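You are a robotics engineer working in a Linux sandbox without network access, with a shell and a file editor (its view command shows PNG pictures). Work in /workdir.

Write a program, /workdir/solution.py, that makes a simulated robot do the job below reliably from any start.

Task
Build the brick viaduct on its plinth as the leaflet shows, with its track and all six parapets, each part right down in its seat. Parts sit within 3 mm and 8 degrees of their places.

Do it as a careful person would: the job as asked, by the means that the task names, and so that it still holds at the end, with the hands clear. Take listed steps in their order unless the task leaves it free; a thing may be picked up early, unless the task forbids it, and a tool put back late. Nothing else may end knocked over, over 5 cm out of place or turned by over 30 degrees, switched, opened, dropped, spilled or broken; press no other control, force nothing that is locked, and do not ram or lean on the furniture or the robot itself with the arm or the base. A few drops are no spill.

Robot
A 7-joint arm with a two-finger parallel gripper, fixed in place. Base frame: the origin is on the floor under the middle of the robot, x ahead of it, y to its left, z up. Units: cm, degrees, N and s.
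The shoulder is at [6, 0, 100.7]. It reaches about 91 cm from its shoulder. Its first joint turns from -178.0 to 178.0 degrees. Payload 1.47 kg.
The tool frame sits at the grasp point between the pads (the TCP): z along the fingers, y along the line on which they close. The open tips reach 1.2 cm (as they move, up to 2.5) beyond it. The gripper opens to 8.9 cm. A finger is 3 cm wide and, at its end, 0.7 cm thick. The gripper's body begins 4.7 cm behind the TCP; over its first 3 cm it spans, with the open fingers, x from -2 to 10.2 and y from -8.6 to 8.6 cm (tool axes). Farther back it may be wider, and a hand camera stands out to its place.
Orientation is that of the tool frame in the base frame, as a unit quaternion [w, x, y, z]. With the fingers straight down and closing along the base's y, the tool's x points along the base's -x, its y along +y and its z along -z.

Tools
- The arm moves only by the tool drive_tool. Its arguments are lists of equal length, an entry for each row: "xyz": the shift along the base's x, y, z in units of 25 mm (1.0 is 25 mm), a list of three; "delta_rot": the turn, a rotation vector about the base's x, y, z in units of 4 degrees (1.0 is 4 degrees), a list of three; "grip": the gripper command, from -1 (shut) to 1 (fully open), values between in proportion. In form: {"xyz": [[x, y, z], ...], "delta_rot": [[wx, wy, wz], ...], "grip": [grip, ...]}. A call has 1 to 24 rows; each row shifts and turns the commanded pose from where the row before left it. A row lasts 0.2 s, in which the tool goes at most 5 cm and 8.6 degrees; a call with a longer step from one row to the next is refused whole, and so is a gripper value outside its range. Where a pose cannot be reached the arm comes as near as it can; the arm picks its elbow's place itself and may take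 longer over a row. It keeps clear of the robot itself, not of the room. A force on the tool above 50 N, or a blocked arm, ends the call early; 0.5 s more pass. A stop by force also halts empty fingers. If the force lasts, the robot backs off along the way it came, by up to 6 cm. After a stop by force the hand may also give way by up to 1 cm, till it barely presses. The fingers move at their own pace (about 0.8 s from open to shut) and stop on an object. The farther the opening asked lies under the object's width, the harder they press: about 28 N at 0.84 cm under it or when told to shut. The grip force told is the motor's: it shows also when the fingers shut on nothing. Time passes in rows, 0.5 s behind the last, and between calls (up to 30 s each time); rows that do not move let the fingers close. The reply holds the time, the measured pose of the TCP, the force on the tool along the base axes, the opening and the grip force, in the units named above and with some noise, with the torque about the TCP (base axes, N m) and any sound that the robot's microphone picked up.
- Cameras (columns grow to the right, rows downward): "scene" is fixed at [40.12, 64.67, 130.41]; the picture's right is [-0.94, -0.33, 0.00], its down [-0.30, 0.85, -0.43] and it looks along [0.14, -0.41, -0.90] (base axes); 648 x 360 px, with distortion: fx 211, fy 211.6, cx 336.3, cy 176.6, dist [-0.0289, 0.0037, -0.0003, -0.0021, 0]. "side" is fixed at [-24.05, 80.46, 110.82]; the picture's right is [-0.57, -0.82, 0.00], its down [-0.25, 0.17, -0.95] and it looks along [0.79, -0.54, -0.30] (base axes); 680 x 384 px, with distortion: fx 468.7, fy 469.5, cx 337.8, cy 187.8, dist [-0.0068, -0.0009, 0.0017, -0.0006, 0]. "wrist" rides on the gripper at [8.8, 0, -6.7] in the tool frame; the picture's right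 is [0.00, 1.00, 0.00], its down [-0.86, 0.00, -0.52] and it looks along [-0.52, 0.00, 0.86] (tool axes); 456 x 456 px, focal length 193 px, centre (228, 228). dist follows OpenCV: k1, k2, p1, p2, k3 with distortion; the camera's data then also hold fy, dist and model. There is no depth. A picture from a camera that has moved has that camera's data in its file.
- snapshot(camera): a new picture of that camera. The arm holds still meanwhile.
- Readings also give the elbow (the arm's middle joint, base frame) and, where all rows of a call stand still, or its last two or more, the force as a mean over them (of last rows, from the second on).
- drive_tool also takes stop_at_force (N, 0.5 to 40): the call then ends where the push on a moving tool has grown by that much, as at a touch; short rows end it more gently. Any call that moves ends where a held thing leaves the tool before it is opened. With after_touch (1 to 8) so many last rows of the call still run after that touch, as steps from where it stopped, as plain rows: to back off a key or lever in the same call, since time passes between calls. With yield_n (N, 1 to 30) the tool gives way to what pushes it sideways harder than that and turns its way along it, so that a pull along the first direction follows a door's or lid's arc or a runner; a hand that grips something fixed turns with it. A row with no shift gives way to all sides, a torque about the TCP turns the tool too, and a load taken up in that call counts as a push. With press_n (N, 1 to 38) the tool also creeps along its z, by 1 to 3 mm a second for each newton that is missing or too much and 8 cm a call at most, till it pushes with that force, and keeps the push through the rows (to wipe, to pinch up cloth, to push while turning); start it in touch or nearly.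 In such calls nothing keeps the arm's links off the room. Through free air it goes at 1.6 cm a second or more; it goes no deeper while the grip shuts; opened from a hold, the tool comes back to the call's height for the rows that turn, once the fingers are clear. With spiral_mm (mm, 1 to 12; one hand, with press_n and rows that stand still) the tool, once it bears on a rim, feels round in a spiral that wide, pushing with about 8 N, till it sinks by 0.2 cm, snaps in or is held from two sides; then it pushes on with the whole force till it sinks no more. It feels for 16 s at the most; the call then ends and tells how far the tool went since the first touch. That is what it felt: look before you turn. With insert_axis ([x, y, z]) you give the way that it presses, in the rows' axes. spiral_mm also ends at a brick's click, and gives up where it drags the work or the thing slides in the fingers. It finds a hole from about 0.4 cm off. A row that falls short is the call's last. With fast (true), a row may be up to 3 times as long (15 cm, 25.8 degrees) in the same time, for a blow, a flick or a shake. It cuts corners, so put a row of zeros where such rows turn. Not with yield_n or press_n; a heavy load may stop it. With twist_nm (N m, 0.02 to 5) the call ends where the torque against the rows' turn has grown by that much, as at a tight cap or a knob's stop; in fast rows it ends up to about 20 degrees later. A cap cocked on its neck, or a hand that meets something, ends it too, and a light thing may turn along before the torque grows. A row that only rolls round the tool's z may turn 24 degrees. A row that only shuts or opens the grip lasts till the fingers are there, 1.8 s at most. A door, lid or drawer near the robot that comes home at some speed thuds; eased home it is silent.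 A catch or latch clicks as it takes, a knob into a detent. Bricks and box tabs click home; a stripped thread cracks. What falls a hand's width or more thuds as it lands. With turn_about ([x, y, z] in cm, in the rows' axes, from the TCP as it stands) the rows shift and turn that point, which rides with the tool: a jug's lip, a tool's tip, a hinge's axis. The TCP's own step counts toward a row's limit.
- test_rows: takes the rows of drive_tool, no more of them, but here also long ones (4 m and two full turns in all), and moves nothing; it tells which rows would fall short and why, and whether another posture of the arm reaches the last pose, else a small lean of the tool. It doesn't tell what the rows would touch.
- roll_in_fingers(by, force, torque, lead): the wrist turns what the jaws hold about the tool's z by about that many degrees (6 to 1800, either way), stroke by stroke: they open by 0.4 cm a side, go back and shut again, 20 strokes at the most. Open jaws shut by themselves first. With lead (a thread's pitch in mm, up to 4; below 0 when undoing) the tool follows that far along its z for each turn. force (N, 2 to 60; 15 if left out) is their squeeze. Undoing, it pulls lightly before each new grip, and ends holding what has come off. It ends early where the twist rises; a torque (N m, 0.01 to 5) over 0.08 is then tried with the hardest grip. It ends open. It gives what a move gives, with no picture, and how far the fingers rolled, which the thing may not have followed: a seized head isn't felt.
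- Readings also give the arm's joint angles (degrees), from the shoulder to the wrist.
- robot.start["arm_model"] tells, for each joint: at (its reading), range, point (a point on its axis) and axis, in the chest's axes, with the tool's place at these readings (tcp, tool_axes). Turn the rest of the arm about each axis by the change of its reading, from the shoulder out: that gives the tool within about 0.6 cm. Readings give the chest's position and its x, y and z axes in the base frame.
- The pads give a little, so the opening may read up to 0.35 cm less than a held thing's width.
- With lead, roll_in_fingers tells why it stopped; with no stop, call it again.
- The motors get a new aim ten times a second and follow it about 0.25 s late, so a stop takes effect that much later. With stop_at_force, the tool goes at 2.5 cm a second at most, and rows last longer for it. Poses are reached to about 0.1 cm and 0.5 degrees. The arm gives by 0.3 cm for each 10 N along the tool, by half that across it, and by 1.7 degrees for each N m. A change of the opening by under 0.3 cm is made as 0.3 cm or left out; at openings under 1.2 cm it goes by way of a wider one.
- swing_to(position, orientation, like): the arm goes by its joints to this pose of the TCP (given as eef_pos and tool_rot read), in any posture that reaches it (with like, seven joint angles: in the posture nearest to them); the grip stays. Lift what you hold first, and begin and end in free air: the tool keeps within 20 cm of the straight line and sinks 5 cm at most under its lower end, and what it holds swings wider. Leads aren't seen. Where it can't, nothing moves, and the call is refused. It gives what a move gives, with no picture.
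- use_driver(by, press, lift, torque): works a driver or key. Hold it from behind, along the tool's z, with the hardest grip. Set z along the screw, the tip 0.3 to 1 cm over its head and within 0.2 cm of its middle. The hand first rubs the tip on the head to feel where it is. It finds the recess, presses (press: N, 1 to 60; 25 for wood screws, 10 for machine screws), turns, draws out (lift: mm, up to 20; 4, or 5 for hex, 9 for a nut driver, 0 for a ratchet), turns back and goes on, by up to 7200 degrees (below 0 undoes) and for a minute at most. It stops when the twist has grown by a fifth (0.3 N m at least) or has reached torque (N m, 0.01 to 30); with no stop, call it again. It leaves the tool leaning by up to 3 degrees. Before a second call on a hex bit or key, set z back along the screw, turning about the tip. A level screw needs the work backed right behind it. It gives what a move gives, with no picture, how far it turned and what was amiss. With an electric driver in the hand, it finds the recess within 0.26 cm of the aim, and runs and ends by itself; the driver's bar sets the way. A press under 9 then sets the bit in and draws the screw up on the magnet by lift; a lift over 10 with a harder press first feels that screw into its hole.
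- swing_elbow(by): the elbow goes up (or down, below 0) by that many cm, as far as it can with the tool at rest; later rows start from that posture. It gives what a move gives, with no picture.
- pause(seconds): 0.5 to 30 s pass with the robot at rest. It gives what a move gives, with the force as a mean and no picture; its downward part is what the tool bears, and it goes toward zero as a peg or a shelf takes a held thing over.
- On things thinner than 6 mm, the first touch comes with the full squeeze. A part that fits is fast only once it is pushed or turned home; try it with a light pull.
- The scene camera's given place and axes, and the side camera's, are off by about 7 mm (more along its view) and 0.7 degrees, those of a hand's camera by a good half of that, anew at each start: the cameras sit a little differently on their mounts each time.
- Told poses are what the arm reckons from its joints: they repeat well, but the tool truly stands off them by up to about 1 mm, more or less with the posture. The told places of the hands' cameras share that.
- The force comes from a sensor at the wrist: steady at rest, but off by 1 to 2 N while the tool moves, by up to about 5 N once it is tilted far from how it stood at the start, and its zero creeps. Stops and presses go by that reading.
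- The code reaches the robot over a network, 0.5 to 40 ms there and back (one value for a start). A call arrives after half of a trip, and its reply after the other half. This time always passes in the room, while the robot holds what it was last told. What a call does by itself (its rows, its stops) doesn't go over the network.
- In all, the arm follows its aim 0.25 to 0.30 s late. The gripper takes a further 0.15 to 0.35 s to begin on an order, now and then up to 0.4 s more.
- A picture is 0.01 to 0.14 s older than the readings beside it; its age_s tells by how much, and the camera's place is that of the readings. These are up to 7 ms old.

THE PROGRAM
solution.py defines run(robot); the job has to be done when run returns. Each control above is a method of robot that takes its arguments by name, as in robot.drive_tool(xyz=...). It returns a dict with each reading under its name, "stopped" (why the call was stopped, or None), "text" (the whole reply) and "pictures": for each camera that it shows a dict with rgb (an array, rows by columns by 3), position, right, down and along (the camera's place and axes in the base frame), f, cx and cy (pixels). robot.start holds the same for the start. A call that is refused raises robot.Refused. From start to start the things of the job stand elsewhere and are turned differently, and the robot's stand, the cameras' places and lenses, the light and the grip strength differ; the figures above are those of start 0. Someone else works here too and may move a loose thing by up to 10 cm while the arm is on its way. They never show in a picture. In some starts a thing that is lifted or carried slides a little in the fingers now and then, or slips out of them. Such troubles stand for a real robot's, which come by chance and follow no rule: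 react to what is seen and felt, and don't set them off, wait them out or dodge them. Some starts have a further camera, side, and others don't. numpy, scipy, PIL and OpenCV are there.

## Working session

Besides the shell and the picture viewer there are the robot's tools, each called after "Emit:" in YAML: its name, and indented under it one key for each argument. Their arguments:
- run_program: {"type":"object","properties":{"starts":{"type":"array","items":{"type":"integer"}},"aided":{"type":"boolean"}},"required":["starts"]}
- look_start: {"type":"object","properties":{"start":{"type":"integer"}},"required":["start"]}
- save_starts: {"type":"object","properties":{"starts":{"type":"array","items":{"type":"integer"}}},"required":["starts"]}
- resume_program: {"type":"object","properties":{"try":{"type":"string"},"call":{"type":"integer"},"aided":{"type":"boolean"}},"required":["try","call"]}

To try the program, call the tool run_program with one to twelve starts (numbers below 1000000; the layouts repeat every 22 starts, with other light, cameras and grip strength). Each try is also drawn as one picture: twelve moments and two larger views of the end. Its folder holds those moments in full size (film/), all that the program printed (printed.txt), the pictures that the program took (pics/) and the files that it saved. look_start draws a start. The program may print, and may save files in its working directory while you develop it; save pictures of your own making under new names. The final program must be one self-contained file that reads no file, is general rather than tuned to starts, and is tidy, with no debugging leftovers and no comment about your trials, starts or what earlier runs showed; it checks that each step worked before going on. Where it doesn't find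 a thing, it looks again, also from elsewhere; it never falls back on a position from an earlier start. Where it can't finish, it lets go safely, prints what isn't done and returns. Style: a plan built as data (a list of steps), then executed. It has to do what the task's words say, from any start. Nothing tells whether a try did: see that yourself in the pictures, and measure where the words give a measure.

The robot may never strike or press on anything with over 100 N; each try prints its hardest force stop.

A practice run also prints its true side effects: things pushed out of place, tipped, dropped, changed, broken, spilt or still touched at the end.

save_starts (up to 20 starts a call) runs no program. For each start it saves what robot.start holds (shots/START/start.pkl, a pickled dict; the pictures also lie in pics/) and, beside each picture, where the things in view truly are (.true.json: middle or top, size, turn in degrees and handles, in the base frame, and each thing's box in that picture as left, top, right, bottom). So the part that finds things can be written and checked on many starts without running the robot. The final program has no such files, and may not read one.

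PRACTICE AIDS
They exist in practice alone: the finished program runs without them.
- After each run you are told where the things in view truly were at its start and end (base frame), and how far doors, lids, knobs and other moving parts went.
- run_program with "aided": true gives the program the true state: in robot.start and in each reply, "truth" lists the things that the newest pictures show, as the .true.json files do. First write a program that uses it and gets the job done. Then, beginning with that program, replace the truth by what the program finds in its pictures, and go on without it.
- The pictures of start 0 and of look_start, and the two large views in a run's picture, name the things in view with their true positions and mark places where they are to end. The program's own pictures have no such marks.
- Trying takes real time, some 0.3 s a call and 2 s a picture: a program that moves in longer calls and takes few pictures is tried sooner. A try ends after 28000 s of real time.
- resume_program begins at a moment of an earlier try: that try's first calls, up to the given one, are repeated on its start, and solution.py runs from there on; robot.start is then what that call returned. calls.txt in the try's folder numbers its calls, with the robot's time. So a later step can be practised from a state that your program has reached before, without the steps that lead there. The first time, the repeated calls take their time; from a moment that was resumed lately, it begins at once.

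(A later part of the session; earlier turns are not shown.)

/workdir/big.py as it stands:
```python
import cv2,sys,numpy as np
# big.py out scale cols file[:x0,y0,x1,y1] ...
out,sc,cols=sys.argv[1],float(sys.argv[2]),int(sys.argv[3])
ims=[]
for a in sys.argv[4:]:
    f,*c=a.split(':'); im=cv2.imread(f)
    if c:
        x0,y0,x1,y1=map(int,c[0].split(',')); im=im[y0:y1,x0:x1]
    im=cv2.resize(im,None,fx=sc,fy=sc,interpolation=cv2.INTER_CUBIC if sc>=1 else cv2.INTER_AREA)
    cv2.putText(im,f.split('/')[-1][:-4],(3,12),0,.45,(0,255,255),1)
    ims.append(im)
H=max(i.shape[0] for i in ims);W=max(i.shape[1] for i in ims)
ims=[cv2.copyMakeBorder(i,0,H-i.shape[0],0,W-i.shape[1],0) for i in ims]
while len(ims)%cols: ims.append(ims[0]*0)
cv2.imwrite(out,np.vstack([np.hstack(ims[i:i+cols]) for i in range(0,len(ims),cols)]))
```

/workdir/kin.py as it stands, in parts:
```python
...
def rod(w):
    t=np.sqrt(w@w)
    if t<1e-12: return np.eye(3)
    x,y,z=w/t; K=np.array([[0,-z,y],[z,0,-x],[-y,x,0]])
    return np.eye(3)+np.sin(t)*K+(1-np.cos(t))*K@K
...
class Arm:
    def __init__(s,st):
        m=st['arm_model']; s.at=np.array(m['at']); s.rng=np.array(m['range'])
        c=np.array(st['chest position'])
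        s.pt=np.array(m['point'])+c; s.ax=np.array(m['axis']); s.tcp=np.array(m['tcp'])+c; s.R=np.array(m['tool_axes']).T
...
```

View /workdir/v/a.png

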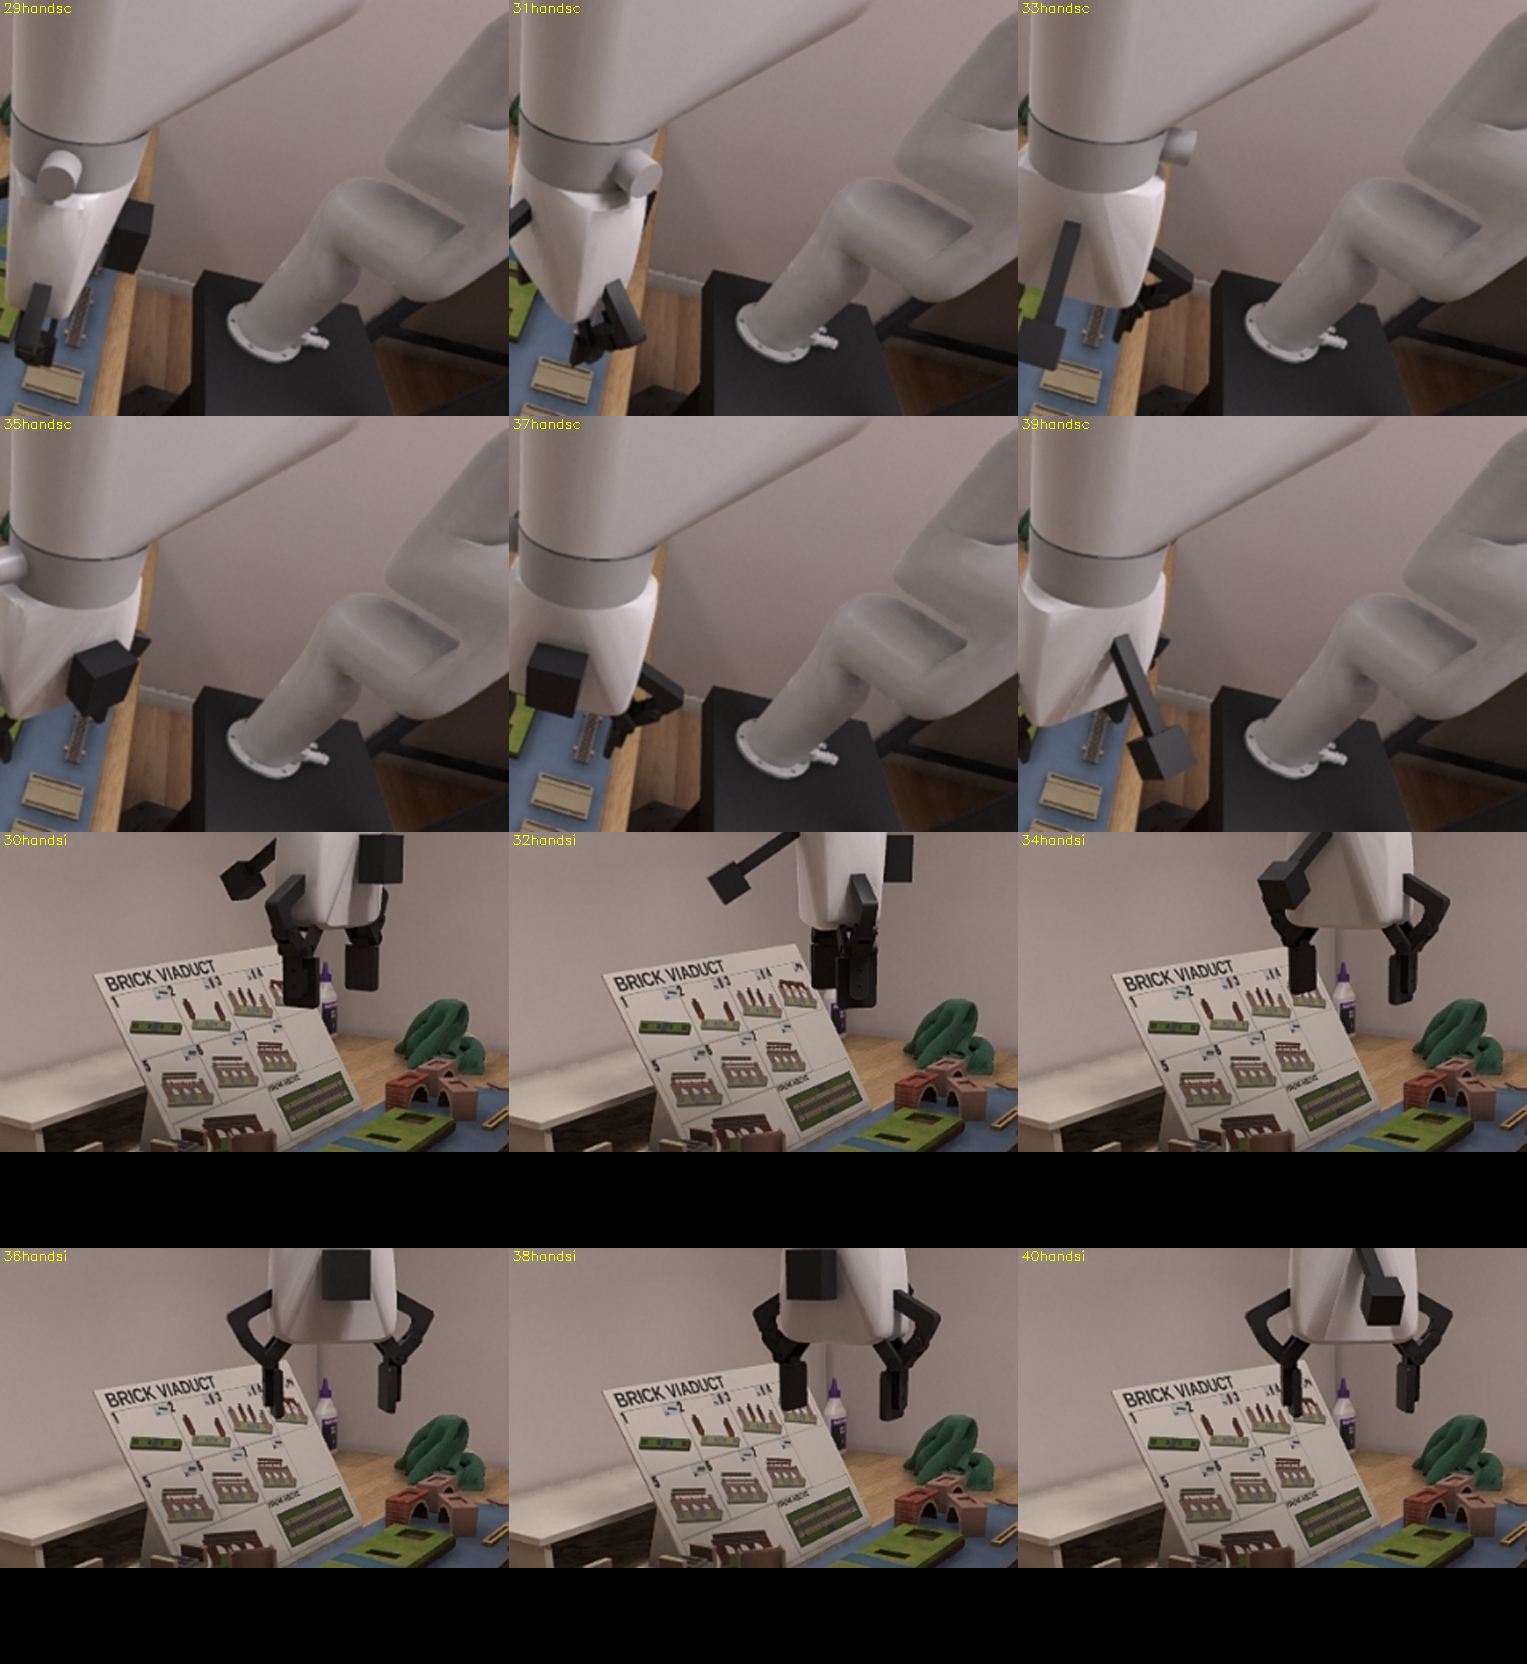

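```bash
cd /workdir; python3 big.py v/a.png 1.7 2 m/07*:0,0,456,340 m/10*:0,0,456,340 m/12*:0,0,456,340 m/13*:0,0,456,340;  python3 big.py v/b.png 1.7 2 m/17*:0,0,456,340 m/20*:0,0,456,340 m/16*:0,0,456,340 m/15*:0,0,456,340; python3 big.py v/c.png 1.7 2 m/22*:0,0,456,340 m/23*:0,0,456,340 m/25*:0,0,456,340 m/26*:0,0,456,340
```

```text
[ WARN:0@0.006] global loadsave.cpp:275 findDecoder imread_('m/07*'): can't open/read file: check file path/integrity
Traceback (most recent call last):
  File "/workdir/big.py", line 8, in <module>
    x0,y0,x1,y1=map(int,c[0].split(',')); im=im[y0:y1,x0:x1]
                                             ~~^^^^^^^^^^^^^
TypeError: 'NoneType' object is not subscriptable
[ WARN:0@0.007] global loadsave.cpp:275 findDecoder imread_('m/17*'): can't open/read file: check file path/integrity
Traceback (most recent call last):
  File "/workdir/big.py", line 8, in <module>
    x0,y0,x1,y1=map(int,c[0].split(',')); im=im[y0:y1,x0:x1]
                                             ~~^^^^^^^^^^^^^
TypeError: 'NoneType' object is not subscriptable
[ WARN:0@0.006] global loadsave.cpp:275 findDecoder imread_('m/22*'): can't open/read file: check file path/integrity
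Traceback (most recent call last):
  File "/workdir/big.py", line 8, in <module>
    x0,y0,x1,y1=map(int,c[0].split(',')); im=im[y0:y1,x0:x1]
                                             ~~^^^^^^^^^^^^^
TypeError: 'NoneType' object is not subscriptable
```

View /workdir/v/a.png

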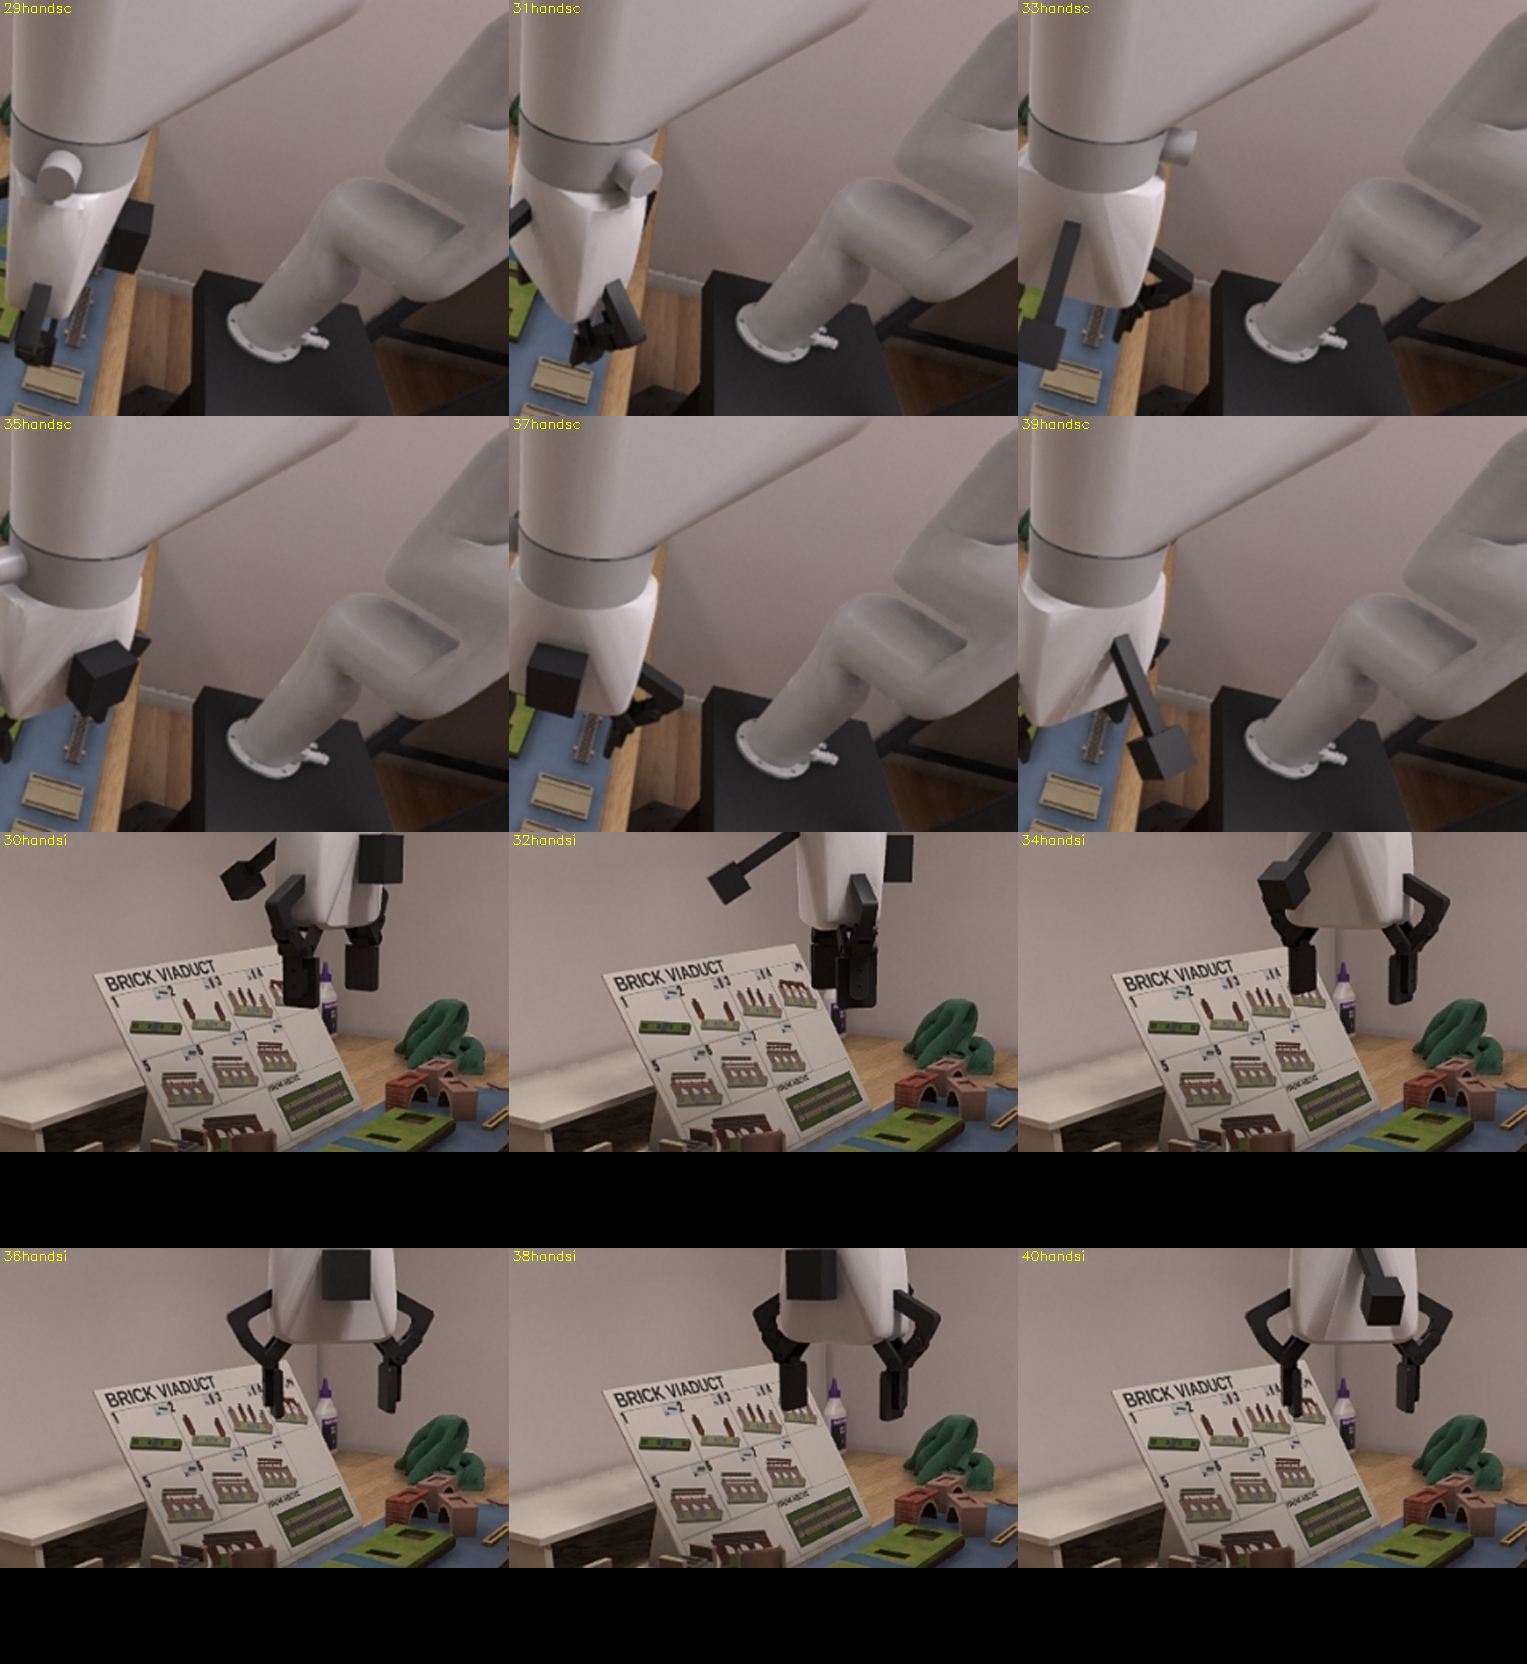

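View /workdir/v/b.png

```text
The path /workdir/v/b.png does not exist. Please provide a valid path.
```

View /workdir/v/c.png

```text
The path /workdir/v/c.png does not exist. Please provide a valid path.
```

```bash
cd /workdir; sed -i "s/^ims=\[\]$/import glob,os\nif os.path.exists(out): os.remove(out)\nims=[]/; s/f,\*c=a.split(':'); im/f,*c=a.split(':'); f=sorted(glob.glob(f))[0]; im/" big.py; python3 big.py v/a.png 1.6 2 m/07*:0,0,456,320 m/10*:0,0,456,320 m/12*:0,0,456,320 m/13*:0,0,456,320;  python3 big.py v/b.png 1.6 2 m/17*:0,0,456,320 m/20*:0,0,456,320 m/16*:0,0,456,320 m/15*:0,0,456,320; python3 big.py v/c.png 1.6 2 m/22*:0,0,456,320 m/23*:0,0,456,320 m/25*:0,0,456,320 m/26*:0,0,456,320
```

```text
(no output)
```

View /workdir/v/a.png

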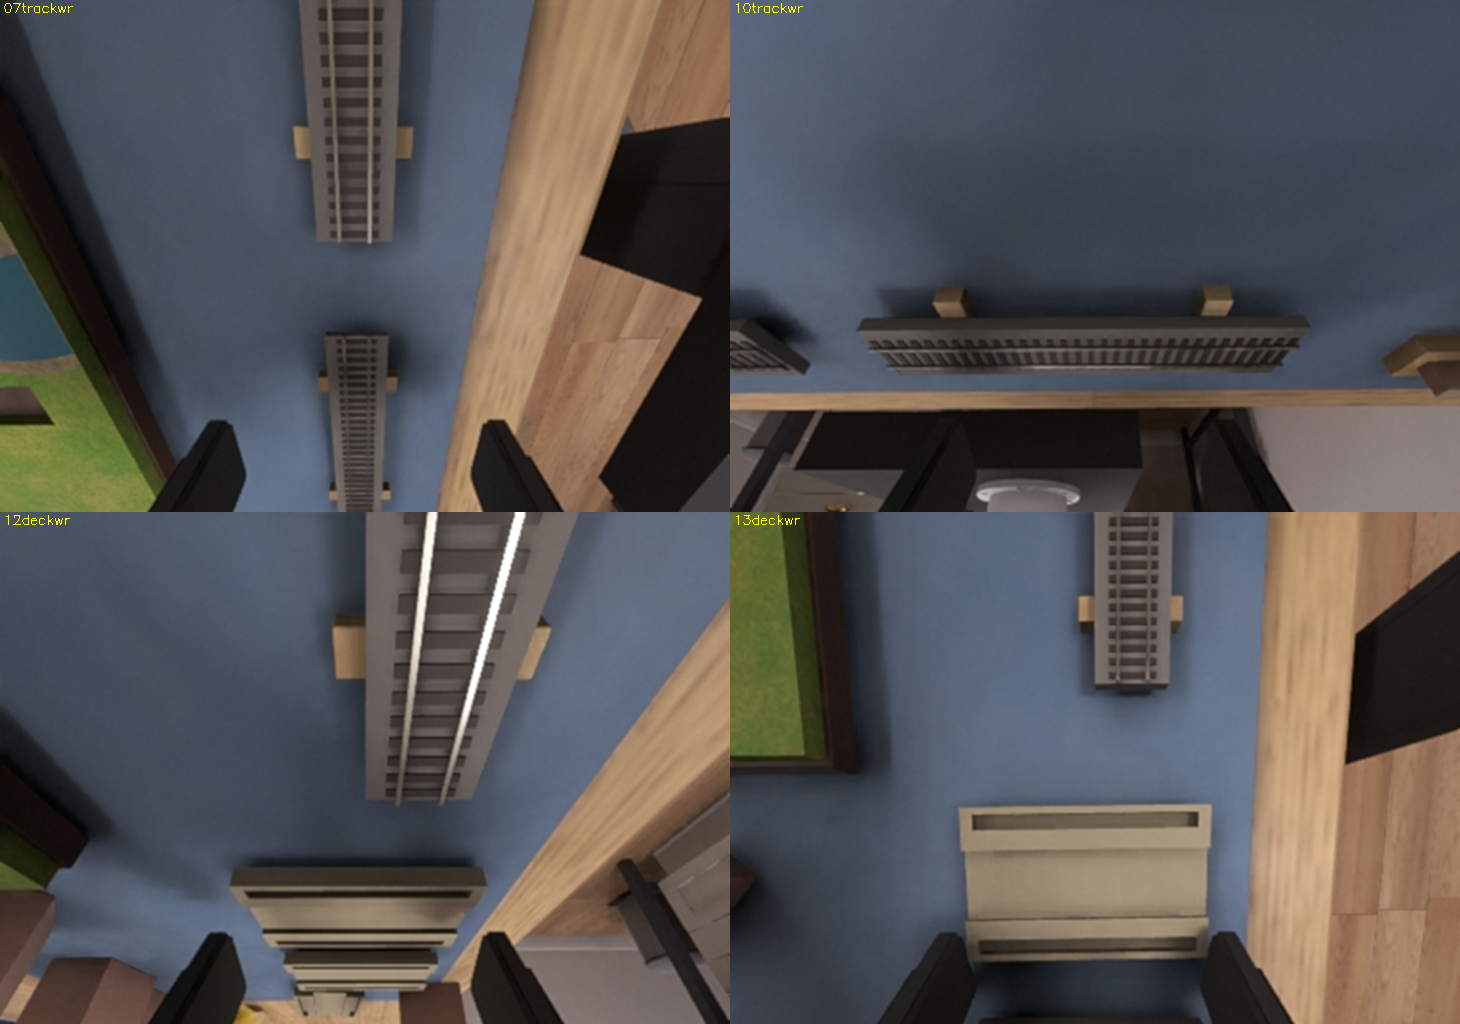

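View /workdir/v/b.png

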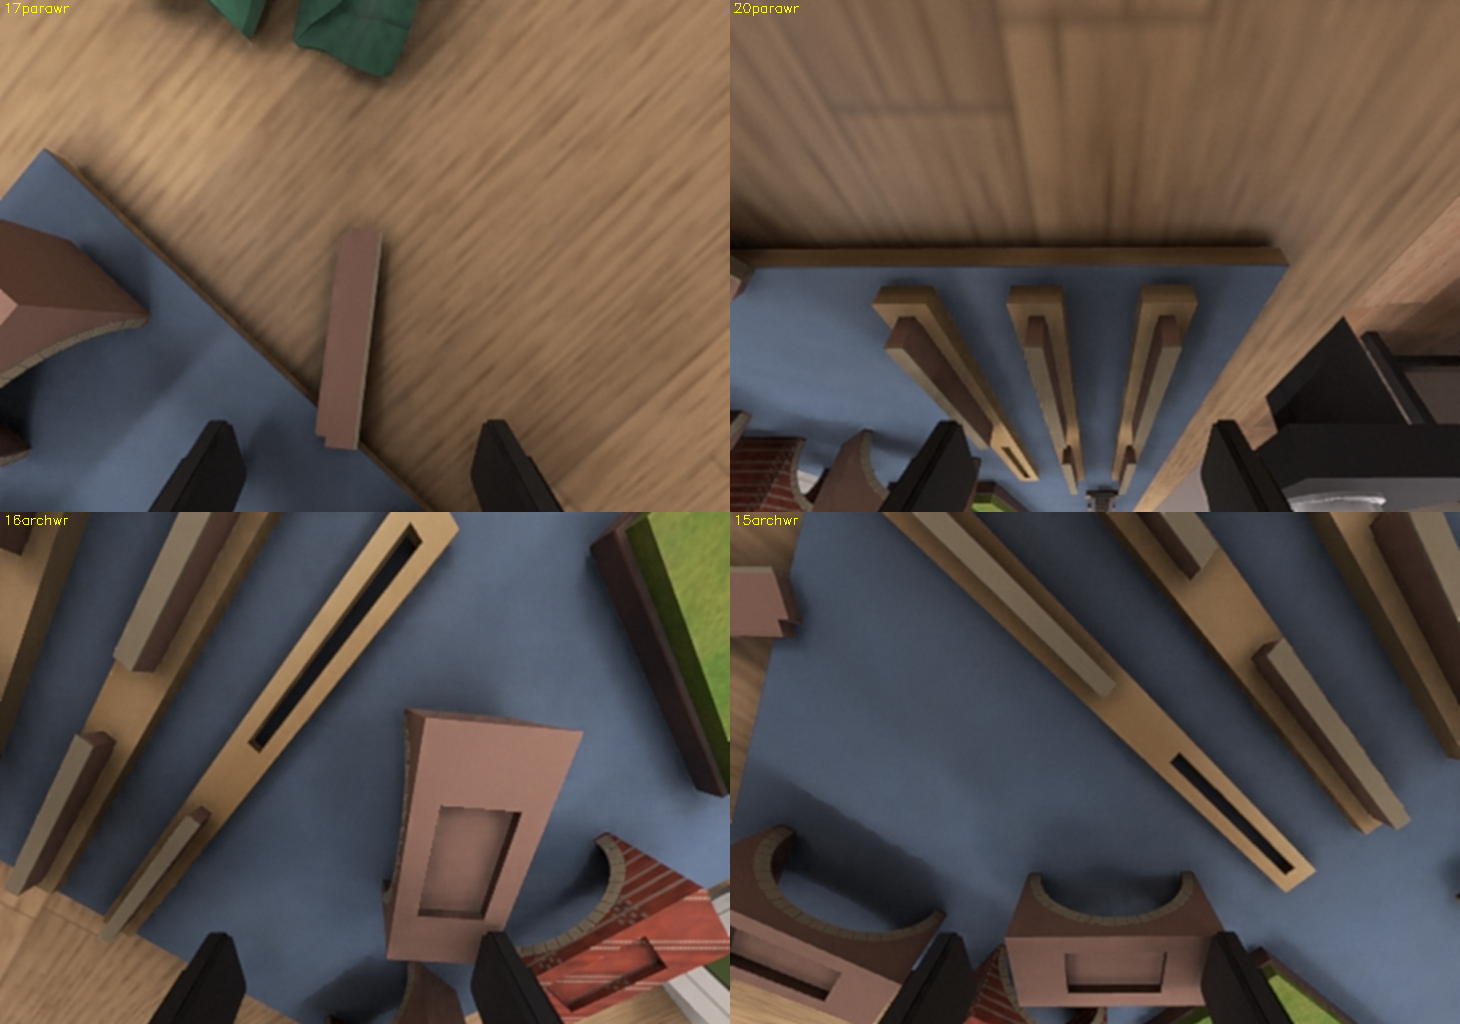

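View /workdir/v/c.png

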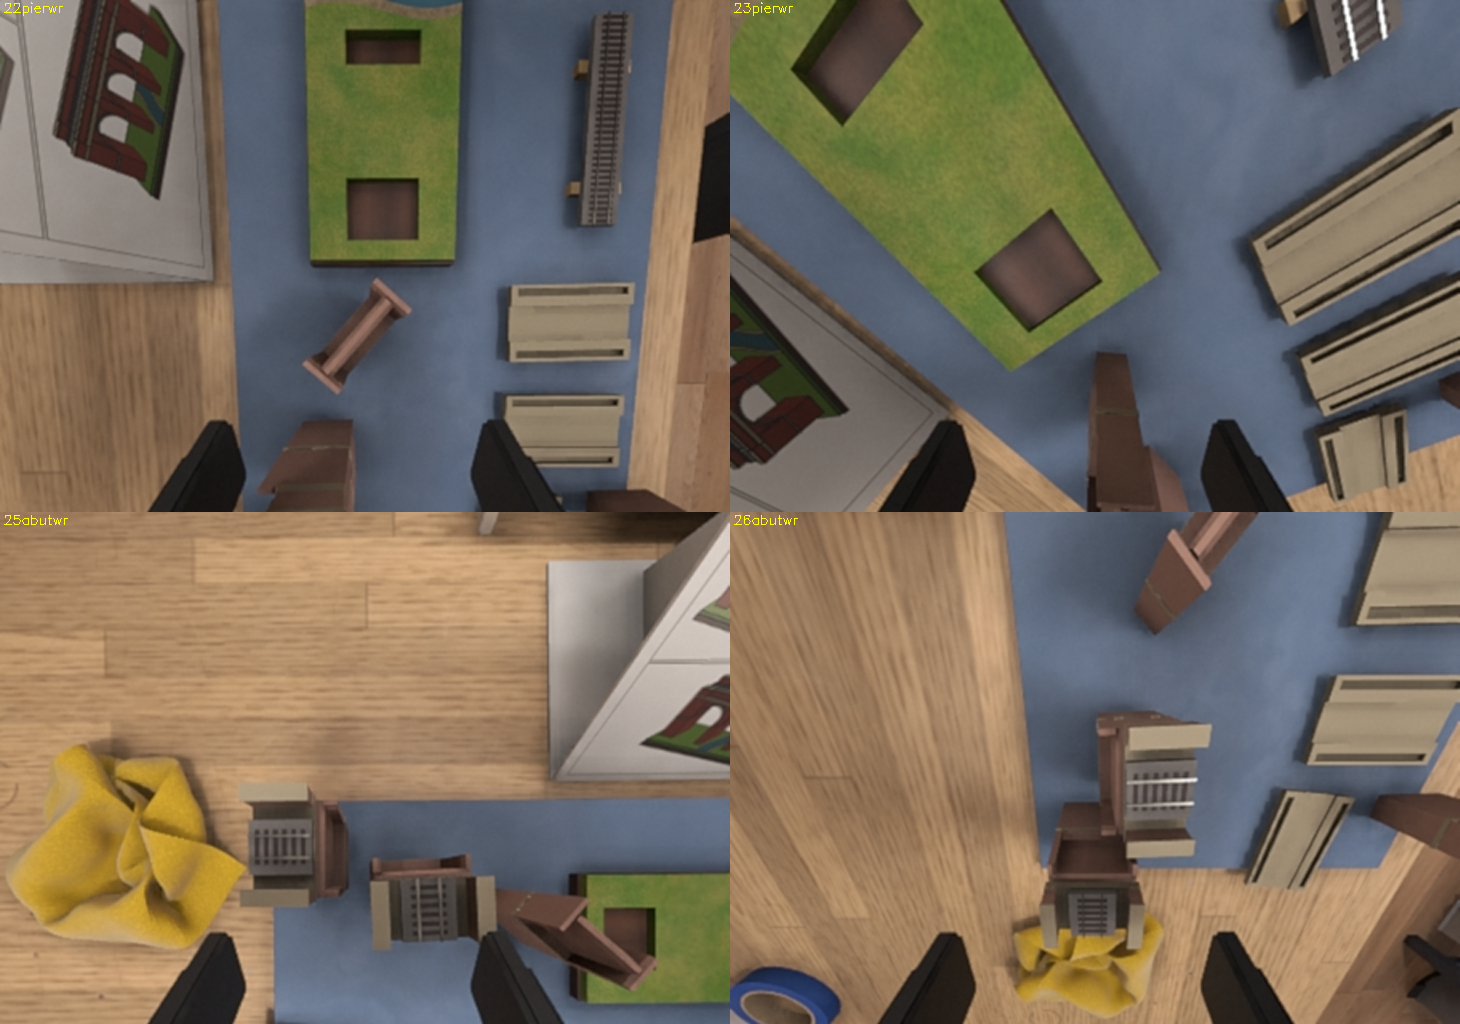

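```bash
cd /workdir; cat > meas.py <<'E'
import pickle,cv2,numpy as np,itertools
from kin import *
from scipy.optimize import least_squares
L=pickle.load(open('runs/006_start14/log.pkl','rb'))
def T(R=np.eye(3),p=(0,0,0)):
    M=np.eye(4);M[:3,:3]=R;M[:3,3]=p;return M
def T6(v): return T(rod(np.radians(v[3:])),v[:3])
def ap(M,P): return P@M[:3,:3].T+M[:3,3]
inv=np.linalg.inv
MOUNT=T(CAM_R,[8.72,0,-6.75])
class V:
    def __init__(s,p,r):
        s.rgb=p['rgb']; s.f=p['f']
        R=Rot.from_matrix(np.column_stack([p['right'],p['down'],p['along']])).as_matrix()
        s.told=T(R,p['position']); s.img=np.sqrt(cv2.GaussianBlur(s.rgb.astype(np.float32),(0,0),.6)+8)
        m=np.zeros((456,456),np.uint8)
        pl=np.array([[126,260],[146,260],[156,298],[125,355],[100,375],[0,375],[0,360],[50,325],[85,325]])
        cv2.fillPoly(m,[pl,np.array([[456-x-6,y] for x,y in pl])],1); m[368:]=1
        s.mask=cv2.dilate(m,np.ones((9,9)))
Vs={i:V(p,r) for i,(n,c,p,r) in enumerate(L) if c=='wrist'}
def proj(C,f,P):
    Q=ap(inv(C),P); return Q[:,:2]/Q[:,2:]*f+227.5,Q[:,2]
def inside(B,P): return ((P[:,None]>B[None,:,0])&(P[:,None]<B[None,:,1])).all(2)
def topo(B,mats,step=.3):
    out=[]
    for b in range(len(B)):
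        for a in range(3):
            n=max(1,int(round((B[b,1,a]-B[b,0,a])/step)))
            for c in itertools.product((0,1),(0,1)):
                for t in (np.arange(n)+.5)/n:
                    w=list(c); w.insert(a,t); out.append([b,a]+w)
    o=np.array(out); b=o[:,0].astype(int); a=o[:,1].astype(int); w=o[:,2:]
    P=B[b,0]+(B[b,1]-B[b,0])*w
    I=np.eye(3); e1=I[(a+1)%3]; e2=I[(a+2)%3]; occ=[];off=np.zeros_like(P)
    for s1,s2 in((1,1),(1,-1),(-1,-1),(-1,1)):
        d=s1*e1+s2*e2; ins=inside(B,P+.004*d); m=np.where(ins.any(1),np.array(mats)[ins.argmax(1)],0); occ.append(m); off+=d*(m==0)[:,None]
    occ=np.array(occ).T; n=(occ>0).sum(1)
    two=(n==2)&(np.where(occ>0,occ,99).min(1)!=occ.max(1))
    k=(n==1)|(n==3)|two
    off/=np.linalg.norm(off,axis=1,keepdims=True)+1e-9
    return b[k],a[k],w[k],off[k]
def blocked(B,P,c):
    d=c-P; d=np.where(np.abs(d)<1e-9,1e-9,d)
    t0=(B[None,:,0]-P[:,None])/d[:,None]; t1=(B[None,:,1]-P[:,None])/d[:,None]
    lo=np.minimum(t0,t1).max(2); hi=np.maximum(t0,t1).min(2)
    return ((hi>np.maximum(lo,0))&(lo<1)).any(1)
def search(v,uv,n,r):
    s=np.arange(-r-1,r+1.01,.5); t=np.c_[-n[:,1],n[:,0]]; pr=0
    for k in(-1.5,0,1.5):
        X=(uv[:,None]+s[None,:,None]*n[:,None]+k*t[:,None]).astype(np.float32)
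        pr=pr+cv2.remap(v.img,X[...,0],X[...,1],cv2.INTER_CUBIC)/3
    g=np.linalg.norm(pr[:,2:]-pr[:,:-2],axis=2); s=s[1:-1]
    pk=(g[:,1:-1]>=g[:,2:])&(g[:,1:-1]>g[:,:-2])
    sc=np.where(pk,np.minimum(g[:,1:-1],.8)*np.exp(-.5*(s[1:-1]/(r*.6))**2),0); j=sc.argmax(1)+1; i=np.arange(len(g))
    a,b,c=g[i,j-1],g[i,j],g[i,j+1]
    return s[j]+.25*(a-c)/np.minimum(a-2*b+c,-1e-6),np.where(sc.max(1)>0,b,0)
def fit(model,dims,free,pose,views,cal,fitcal=False,radii=(5,3,2,2,1.5,1.5),out=None,perview=.05,fixpose=(),others=[],sc=2.5):
    dims=dict(dims); pose=pose.copy(); cal=np.array(cal,float); dv={i:np.zeros(6) for i in views}
    def boxes(d):
        r=model(**d); return np.array([[b[0:6:2],b[1:6:2]] for b in r],float),[b[6] if len(b)>6 else 1 for b in r]
    for r in radii:
        B,m=boxes(dims); b,a,w,off=topo(B,m); P=B[b,0]+(B[b,1]-B[b,0])*w; D=np.eye(3)[a]; obs={}
        for i in views:
            v=Vs[i]; C=T(p=dv[i][:3])@v.told@T6(cal[:6])@T6(np.r_[0,0,0,dv[i][3:]]); Cl=inv(pose)@C; f=v.f*(1+cal[6]/100)
            uv,z=proj(Cl,f,P); ok=(z>1)&(uv>6).all(1)&(uv<449).all(1)&~blocked(B,P+off*.01,Cl[:3,3])&(ap(pose,P)[:,2]>73.9)
            for Bo,To in others: ok&=~blocked(Bo,ap(inv(To)@pose,P+off*.01),(inv(To)@C)[:3,3])
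            k=np.flatnonzero(ok); k=k[v.mask[uv[k,1].astype(int),uv[k,0].astype(int)]==0]
            if len(k)<3: continue
            t=proj(Cl,f,P[k]+D[k]*.01)[0]-uv[k]; t/=np.linalg.norm(t,axis=1,keepdims=True); n=np.c_[-t[:,1],t[:,0]]
            d,g=search(v,uv[k],n,r); good=g>.12
            obs[i]=(k[good],n[good],(uv[k]+n*d[:,None])[good],np.minimum(g[good]/.5,1),uv[k])
        x0=np.r_[np.zeros(6),[dims[k] for k in free],cal,np.concatenate([dv[i] for i in views])]; nf=len(free); d0=x0[6:6+nf].copy()
        def res(x):
            B,_=boxes({**dims,**dict(zip(free,x[6:6+nf]))}); P=ap(T(p=x[:3])@pose@T6(np.r_[0,0,0,x[3:6]]),B[b,0]+(B[b,1]-B[b,0])*w); c=x[6+nf:13+nf]; R=[]
            for j,i in enumerate(views):
                e=x[13+nf+6*j:19+nf+6*j]
                if i in obs:
                    k,n,q,wt,_=obs[i]; C=T(p=e[:3])@Vs[i].told@T6(c[:6])@T6(np.r_[0,0,0,e[3:]])
                    rr=((proj(C,Vs[i].f*(1+c[6]/100),P[k])[0]-q)*n).sum(1); s=r/3
                    R.append(wt*np.sign(rr)*s*np.sqrt(np.log1p((rr/s)**2))*.3)
                R.append(e/np.r_[[perview]*3,[perview*1.5]*3]*.3)
            R.append((c-cal)*(.1 if fitcal else 1e3)); R.append((x[6:6+nf]-d0)*.5); R.append(x[list(fixpose)]*1e3); R.append(x[:6]*.01)
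            return np.concatenate(R)
        x=least_squares(res,x0,max_nfev=8,method='trf',x_scale='jac').x
        pose=T(p=x[:3])@pose@T6(np.r_[0,0,0,x[3:6]]); dims.update(zip(free,x[6:6+nf])); cal=x[6+nf:13+nf]
        for j,i in enumerate(views): dv[i]=x[13+nf+6*j:19+nf+6*j]
    print('dims',{k:round(float(dims[k]),3) for k in free}); print('pose',pose[:3,3].round(3),Rot.from_matrix(pose[:3,:3]).as_euler('xyz',True).round(2),'cal',cal.round(3))
    print('dv',{i:dv[i].round(2).tolist() for i in views})
    if out:
        ims=[]
        for i in obs:
            uv=obs[i][4]; c=(uv.min(0)+uv.max(0))/2; h=max(np.ptp(uv,axis=0).max()/2+8,20); s=500/(2*h)
            M=np.array([[s,0,250-s*c[0]],[0,s,250-s*c[1]]]); im=cv2.warpAffine(np.uint8(255*(Vs[i].rgb[...,::-1]/255.)**.7),M,(500,500),flags=cv2.INTER_CUBIC)
            for q in uv: cv2.circle(im,tuple(np.int32((M@np.r_[q,1])*16)),14,(0,255,0),-1,cv2.LINE_AA,4)
            cv2.putText(im,str(i),(3,14),0,.5,(0,255,255)); ims.append(im)
        ims=ims[:6]
        while len(ims)%3: ims.append(ims[0]*0)
        cv2.imwrite(out,np.vstack([np.hstack(ims[j:j+3]) for j in range(0,len(ims),3)]))
    return dims,pose,cal
def Z(yaw,p): return T(rod(np.array([0,0,np.radians(yaw)])),p)
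def plinth(L,W,H,L0,W0,H0,ax,aw,ay,px,pw,py):
    r=[(-L0,L0,-W0,W0,0,H0,2)]
    xs=[-L,-ax-aw,-ax+aw,-px-pw,-px+pw,px-pw,px+pw,ax-aw,ax+aw,L]
    for i in range(9):
        if i%2==0: r.append((xs[i],xs[i+1],-W,W,H0,H))
        else:
            y=ay if i in(1,7) else py
            r+=[(xs[i],xs[i+1],-W,-y,H0,H),(xs[i],xs[i+1],y,W,H0,H)]
    return r
E
cat > m1.py <<'E'
from meas import *
# rough back-projection of plinth corners in view 0
v=Vs[0]
cv2.imwrite('v/a.png',cv2.resize(v.rgb[...,::-1],None,fx=2,fy=2))
d=dict(L=17.6,W=5,H=2.2,L0=18,W0=5.4,H0=1,ax=14.3,aw=2.1,ay=2.55,px=4.5,pw=1.1,py=2.55)
d,pose,cal=fit(plinth,d,list(d),Z(-90,[52,.5,75.2]),[0,1,2,3,4,5,6,22,23],np.zeros(7),fitcal=True,radii=(10,8,6,4,3,2,1.5,1.5),out='v/a.png',fixpose=(2,3,4),perview=.03)
E
python3 m1.py
```

```text
dims {'L': 17.806, 'W': 4.538, 'H': 2.151, 'L0': 17.931, 'W0': 3.893, 'H0': 1.47, 'ax': 14.485, 'aw': 2.006, 'ay': 2.937, 'px': 4.501, 'pw': 1.006, 'py': 2.936}
pose [52.383  0.407 75.2  ] [ -0.     0.   -89.96] cal [ 0.273  0.083 -0.41  -0.127 -0.025  0.133  0.263]
dv {0: [-0.0, 0.01, 0.03, -0.0, -0.01, 0.0], 1: [0.03, -0.0, 0.01, -0.01, 0.04, -0.01], 2: [-0.01, -0.0, -0.03, 0.0, 0.0, 0.02], 3: [-0.06, -0.03, -0.05, 0.03, -0.05, -0.02], 4: [-0.0, -0.0, -0.0, -0.0, 0.0, 0.01], 5: [-0.01, 0.03, 0.0, -0.03, 0.0, 0.01], 6: [0.03, -0.02, -0.0, 0.02, 0.03, 0.0], 22: [-0.01, -0.02, 0.0, 0.01, 0.0, -0.0], 23: [0.03, 0.03, 0.04, -0.03, -0.01, -0.01]}
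```

View /workdir/v/a.png

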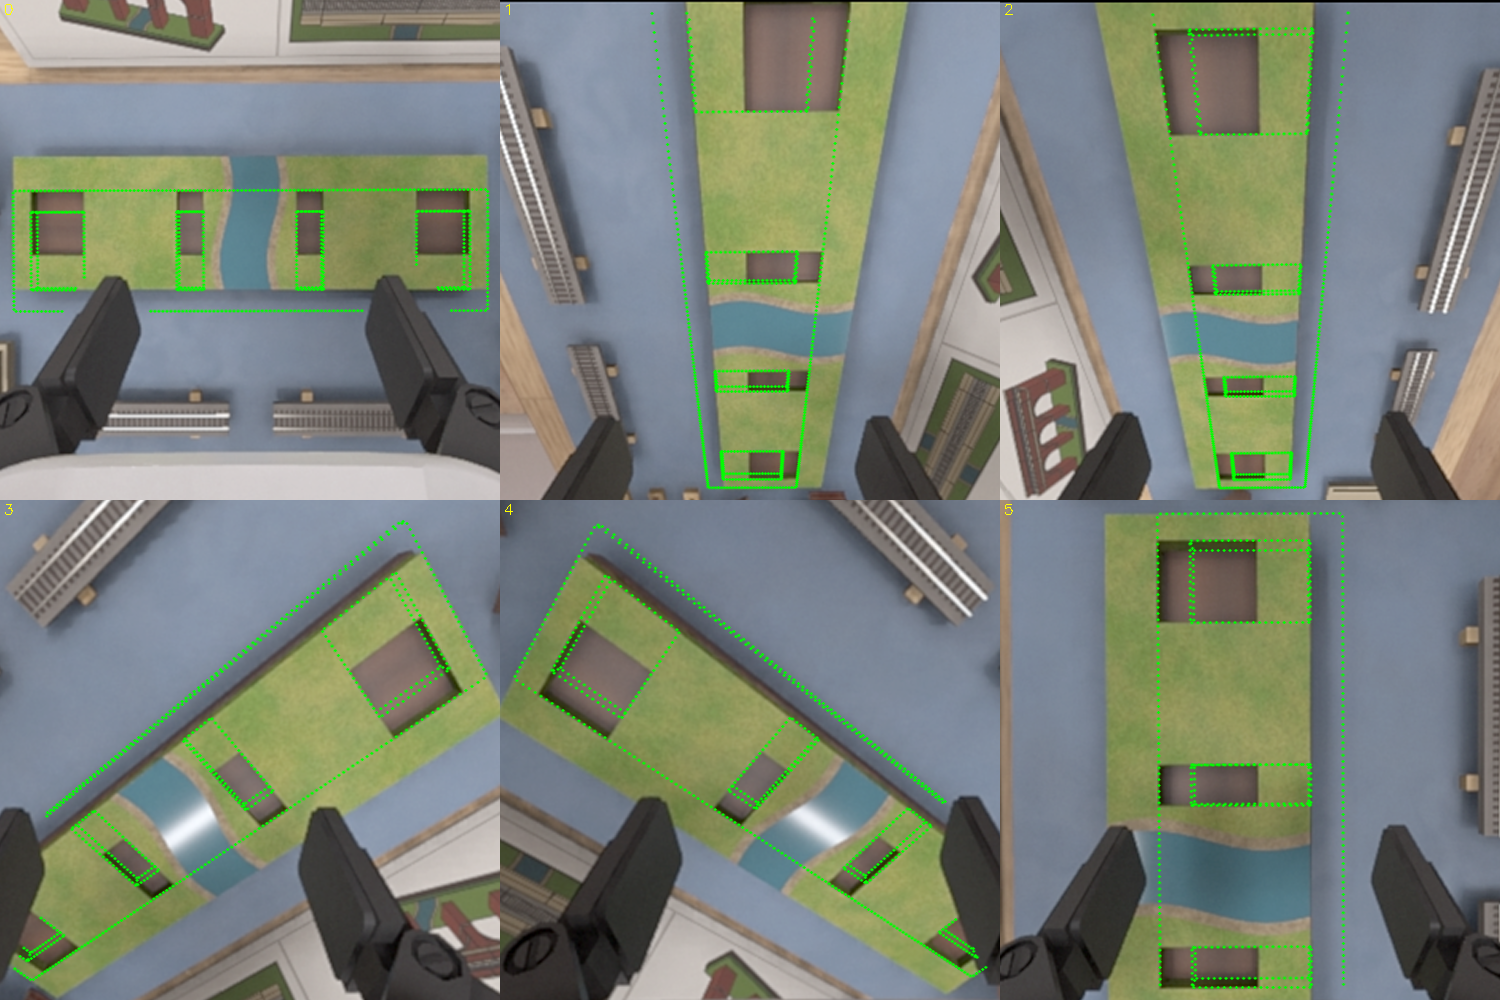

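```bash
cd /workdir; cat > m1.py <<'E'
from meas import *
d=dict(L=17.8,W=5,H=2.2,L0=18.1,W0=5.3,H0=1,ax=14.5,aw=2.05,ay=2.5,px=4.5,pw=1.05,py=2.5)
Vs.update({100+i:V({**__import__('json').load(open(f'runs/005_start14/pics/{i:03d}_wrist.json')),'rgb':cv2.imread(f'runs/005_start14/pics/{i:03d}_wrist.png')[...,::-1]},None) for i in (21,28,31,18)})
d,pose,cal=fit(plinth,d,list(d),Z(-90,[54,.5,75.2]),[7,13,121,3,5,131,0,1,2,4,6,22,23,128,118,16],np.r_[.27,.08,-.4,-.13,0,.13,0],fitcal=True,radii=(5,4,3,2,1.5,1.5),out='v/a.png',fixpose=(2,3,4),perview=.03)
E
python3 m1.py
```

```text
dims {'L': 17.908, 'W': 5.044, 'H': 2.133, 'L0': 17.912, 'W0': 5.148, 'H0': 1.395, 'ax': 14.568, 'aw': 2.024, 'ay': 2.454, 'px': 4.521, 'pw': 1.016, 'py': 2.445}
pose [54.361  0.409 75.2  ] [  0.    -0.   -90.09] cal [ 0.316  0.147 -0.548 -0.133 -0.078  0.27   0.555]
dv {7: [0.02, 0.01, 0.04, -0.02, -0.02, -0.01], 13: [0.03, -0.05, 0.03, 0.02, -0.03, 0.01], 121: [0.11, 0.03, 0.09, 0.12, -0.08, 0.05], 3: [0.07, 0.0, -0.06, -0.01, 0.04, 0.0], 5: [-0.1, -0.03, -0.03, 0.03, 0.07, 0.03], 131: [-0.08, -0.06, -0.04, -0.06, 0.07, -0.05], 0: [-0.04, 0.02, 0.07, -0.04, -0.02, -0.02], 1: [-0.08, 0.05, 0.0, 0.02, -0.05, -0.04], 2: [-0.09, -0.05, -0.03, 0.03, 0.07, 0.03], 4: [0.14, -0.04, 0.0, -0.06, -0.1, 0.0], 6: [0.12, 0.01, -0.05, 0.08, 0.01, -0.02], 22: [-0.03, 0.01, -0.0, -0.01, 0.03, 0.01], 23: [0.03, 0.07, -0.02, -0.05, 0.02, 0.0], 128: [-0.01, 0.05, 0.01, -0.01, -0.03, 0.0], 118: [-0.09, -0.02, -0.05, -0.06, 0.03, -0.01], 16: [-0.0, 0.0, 0.01, 0.0, -0.0, 0.0]}
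```

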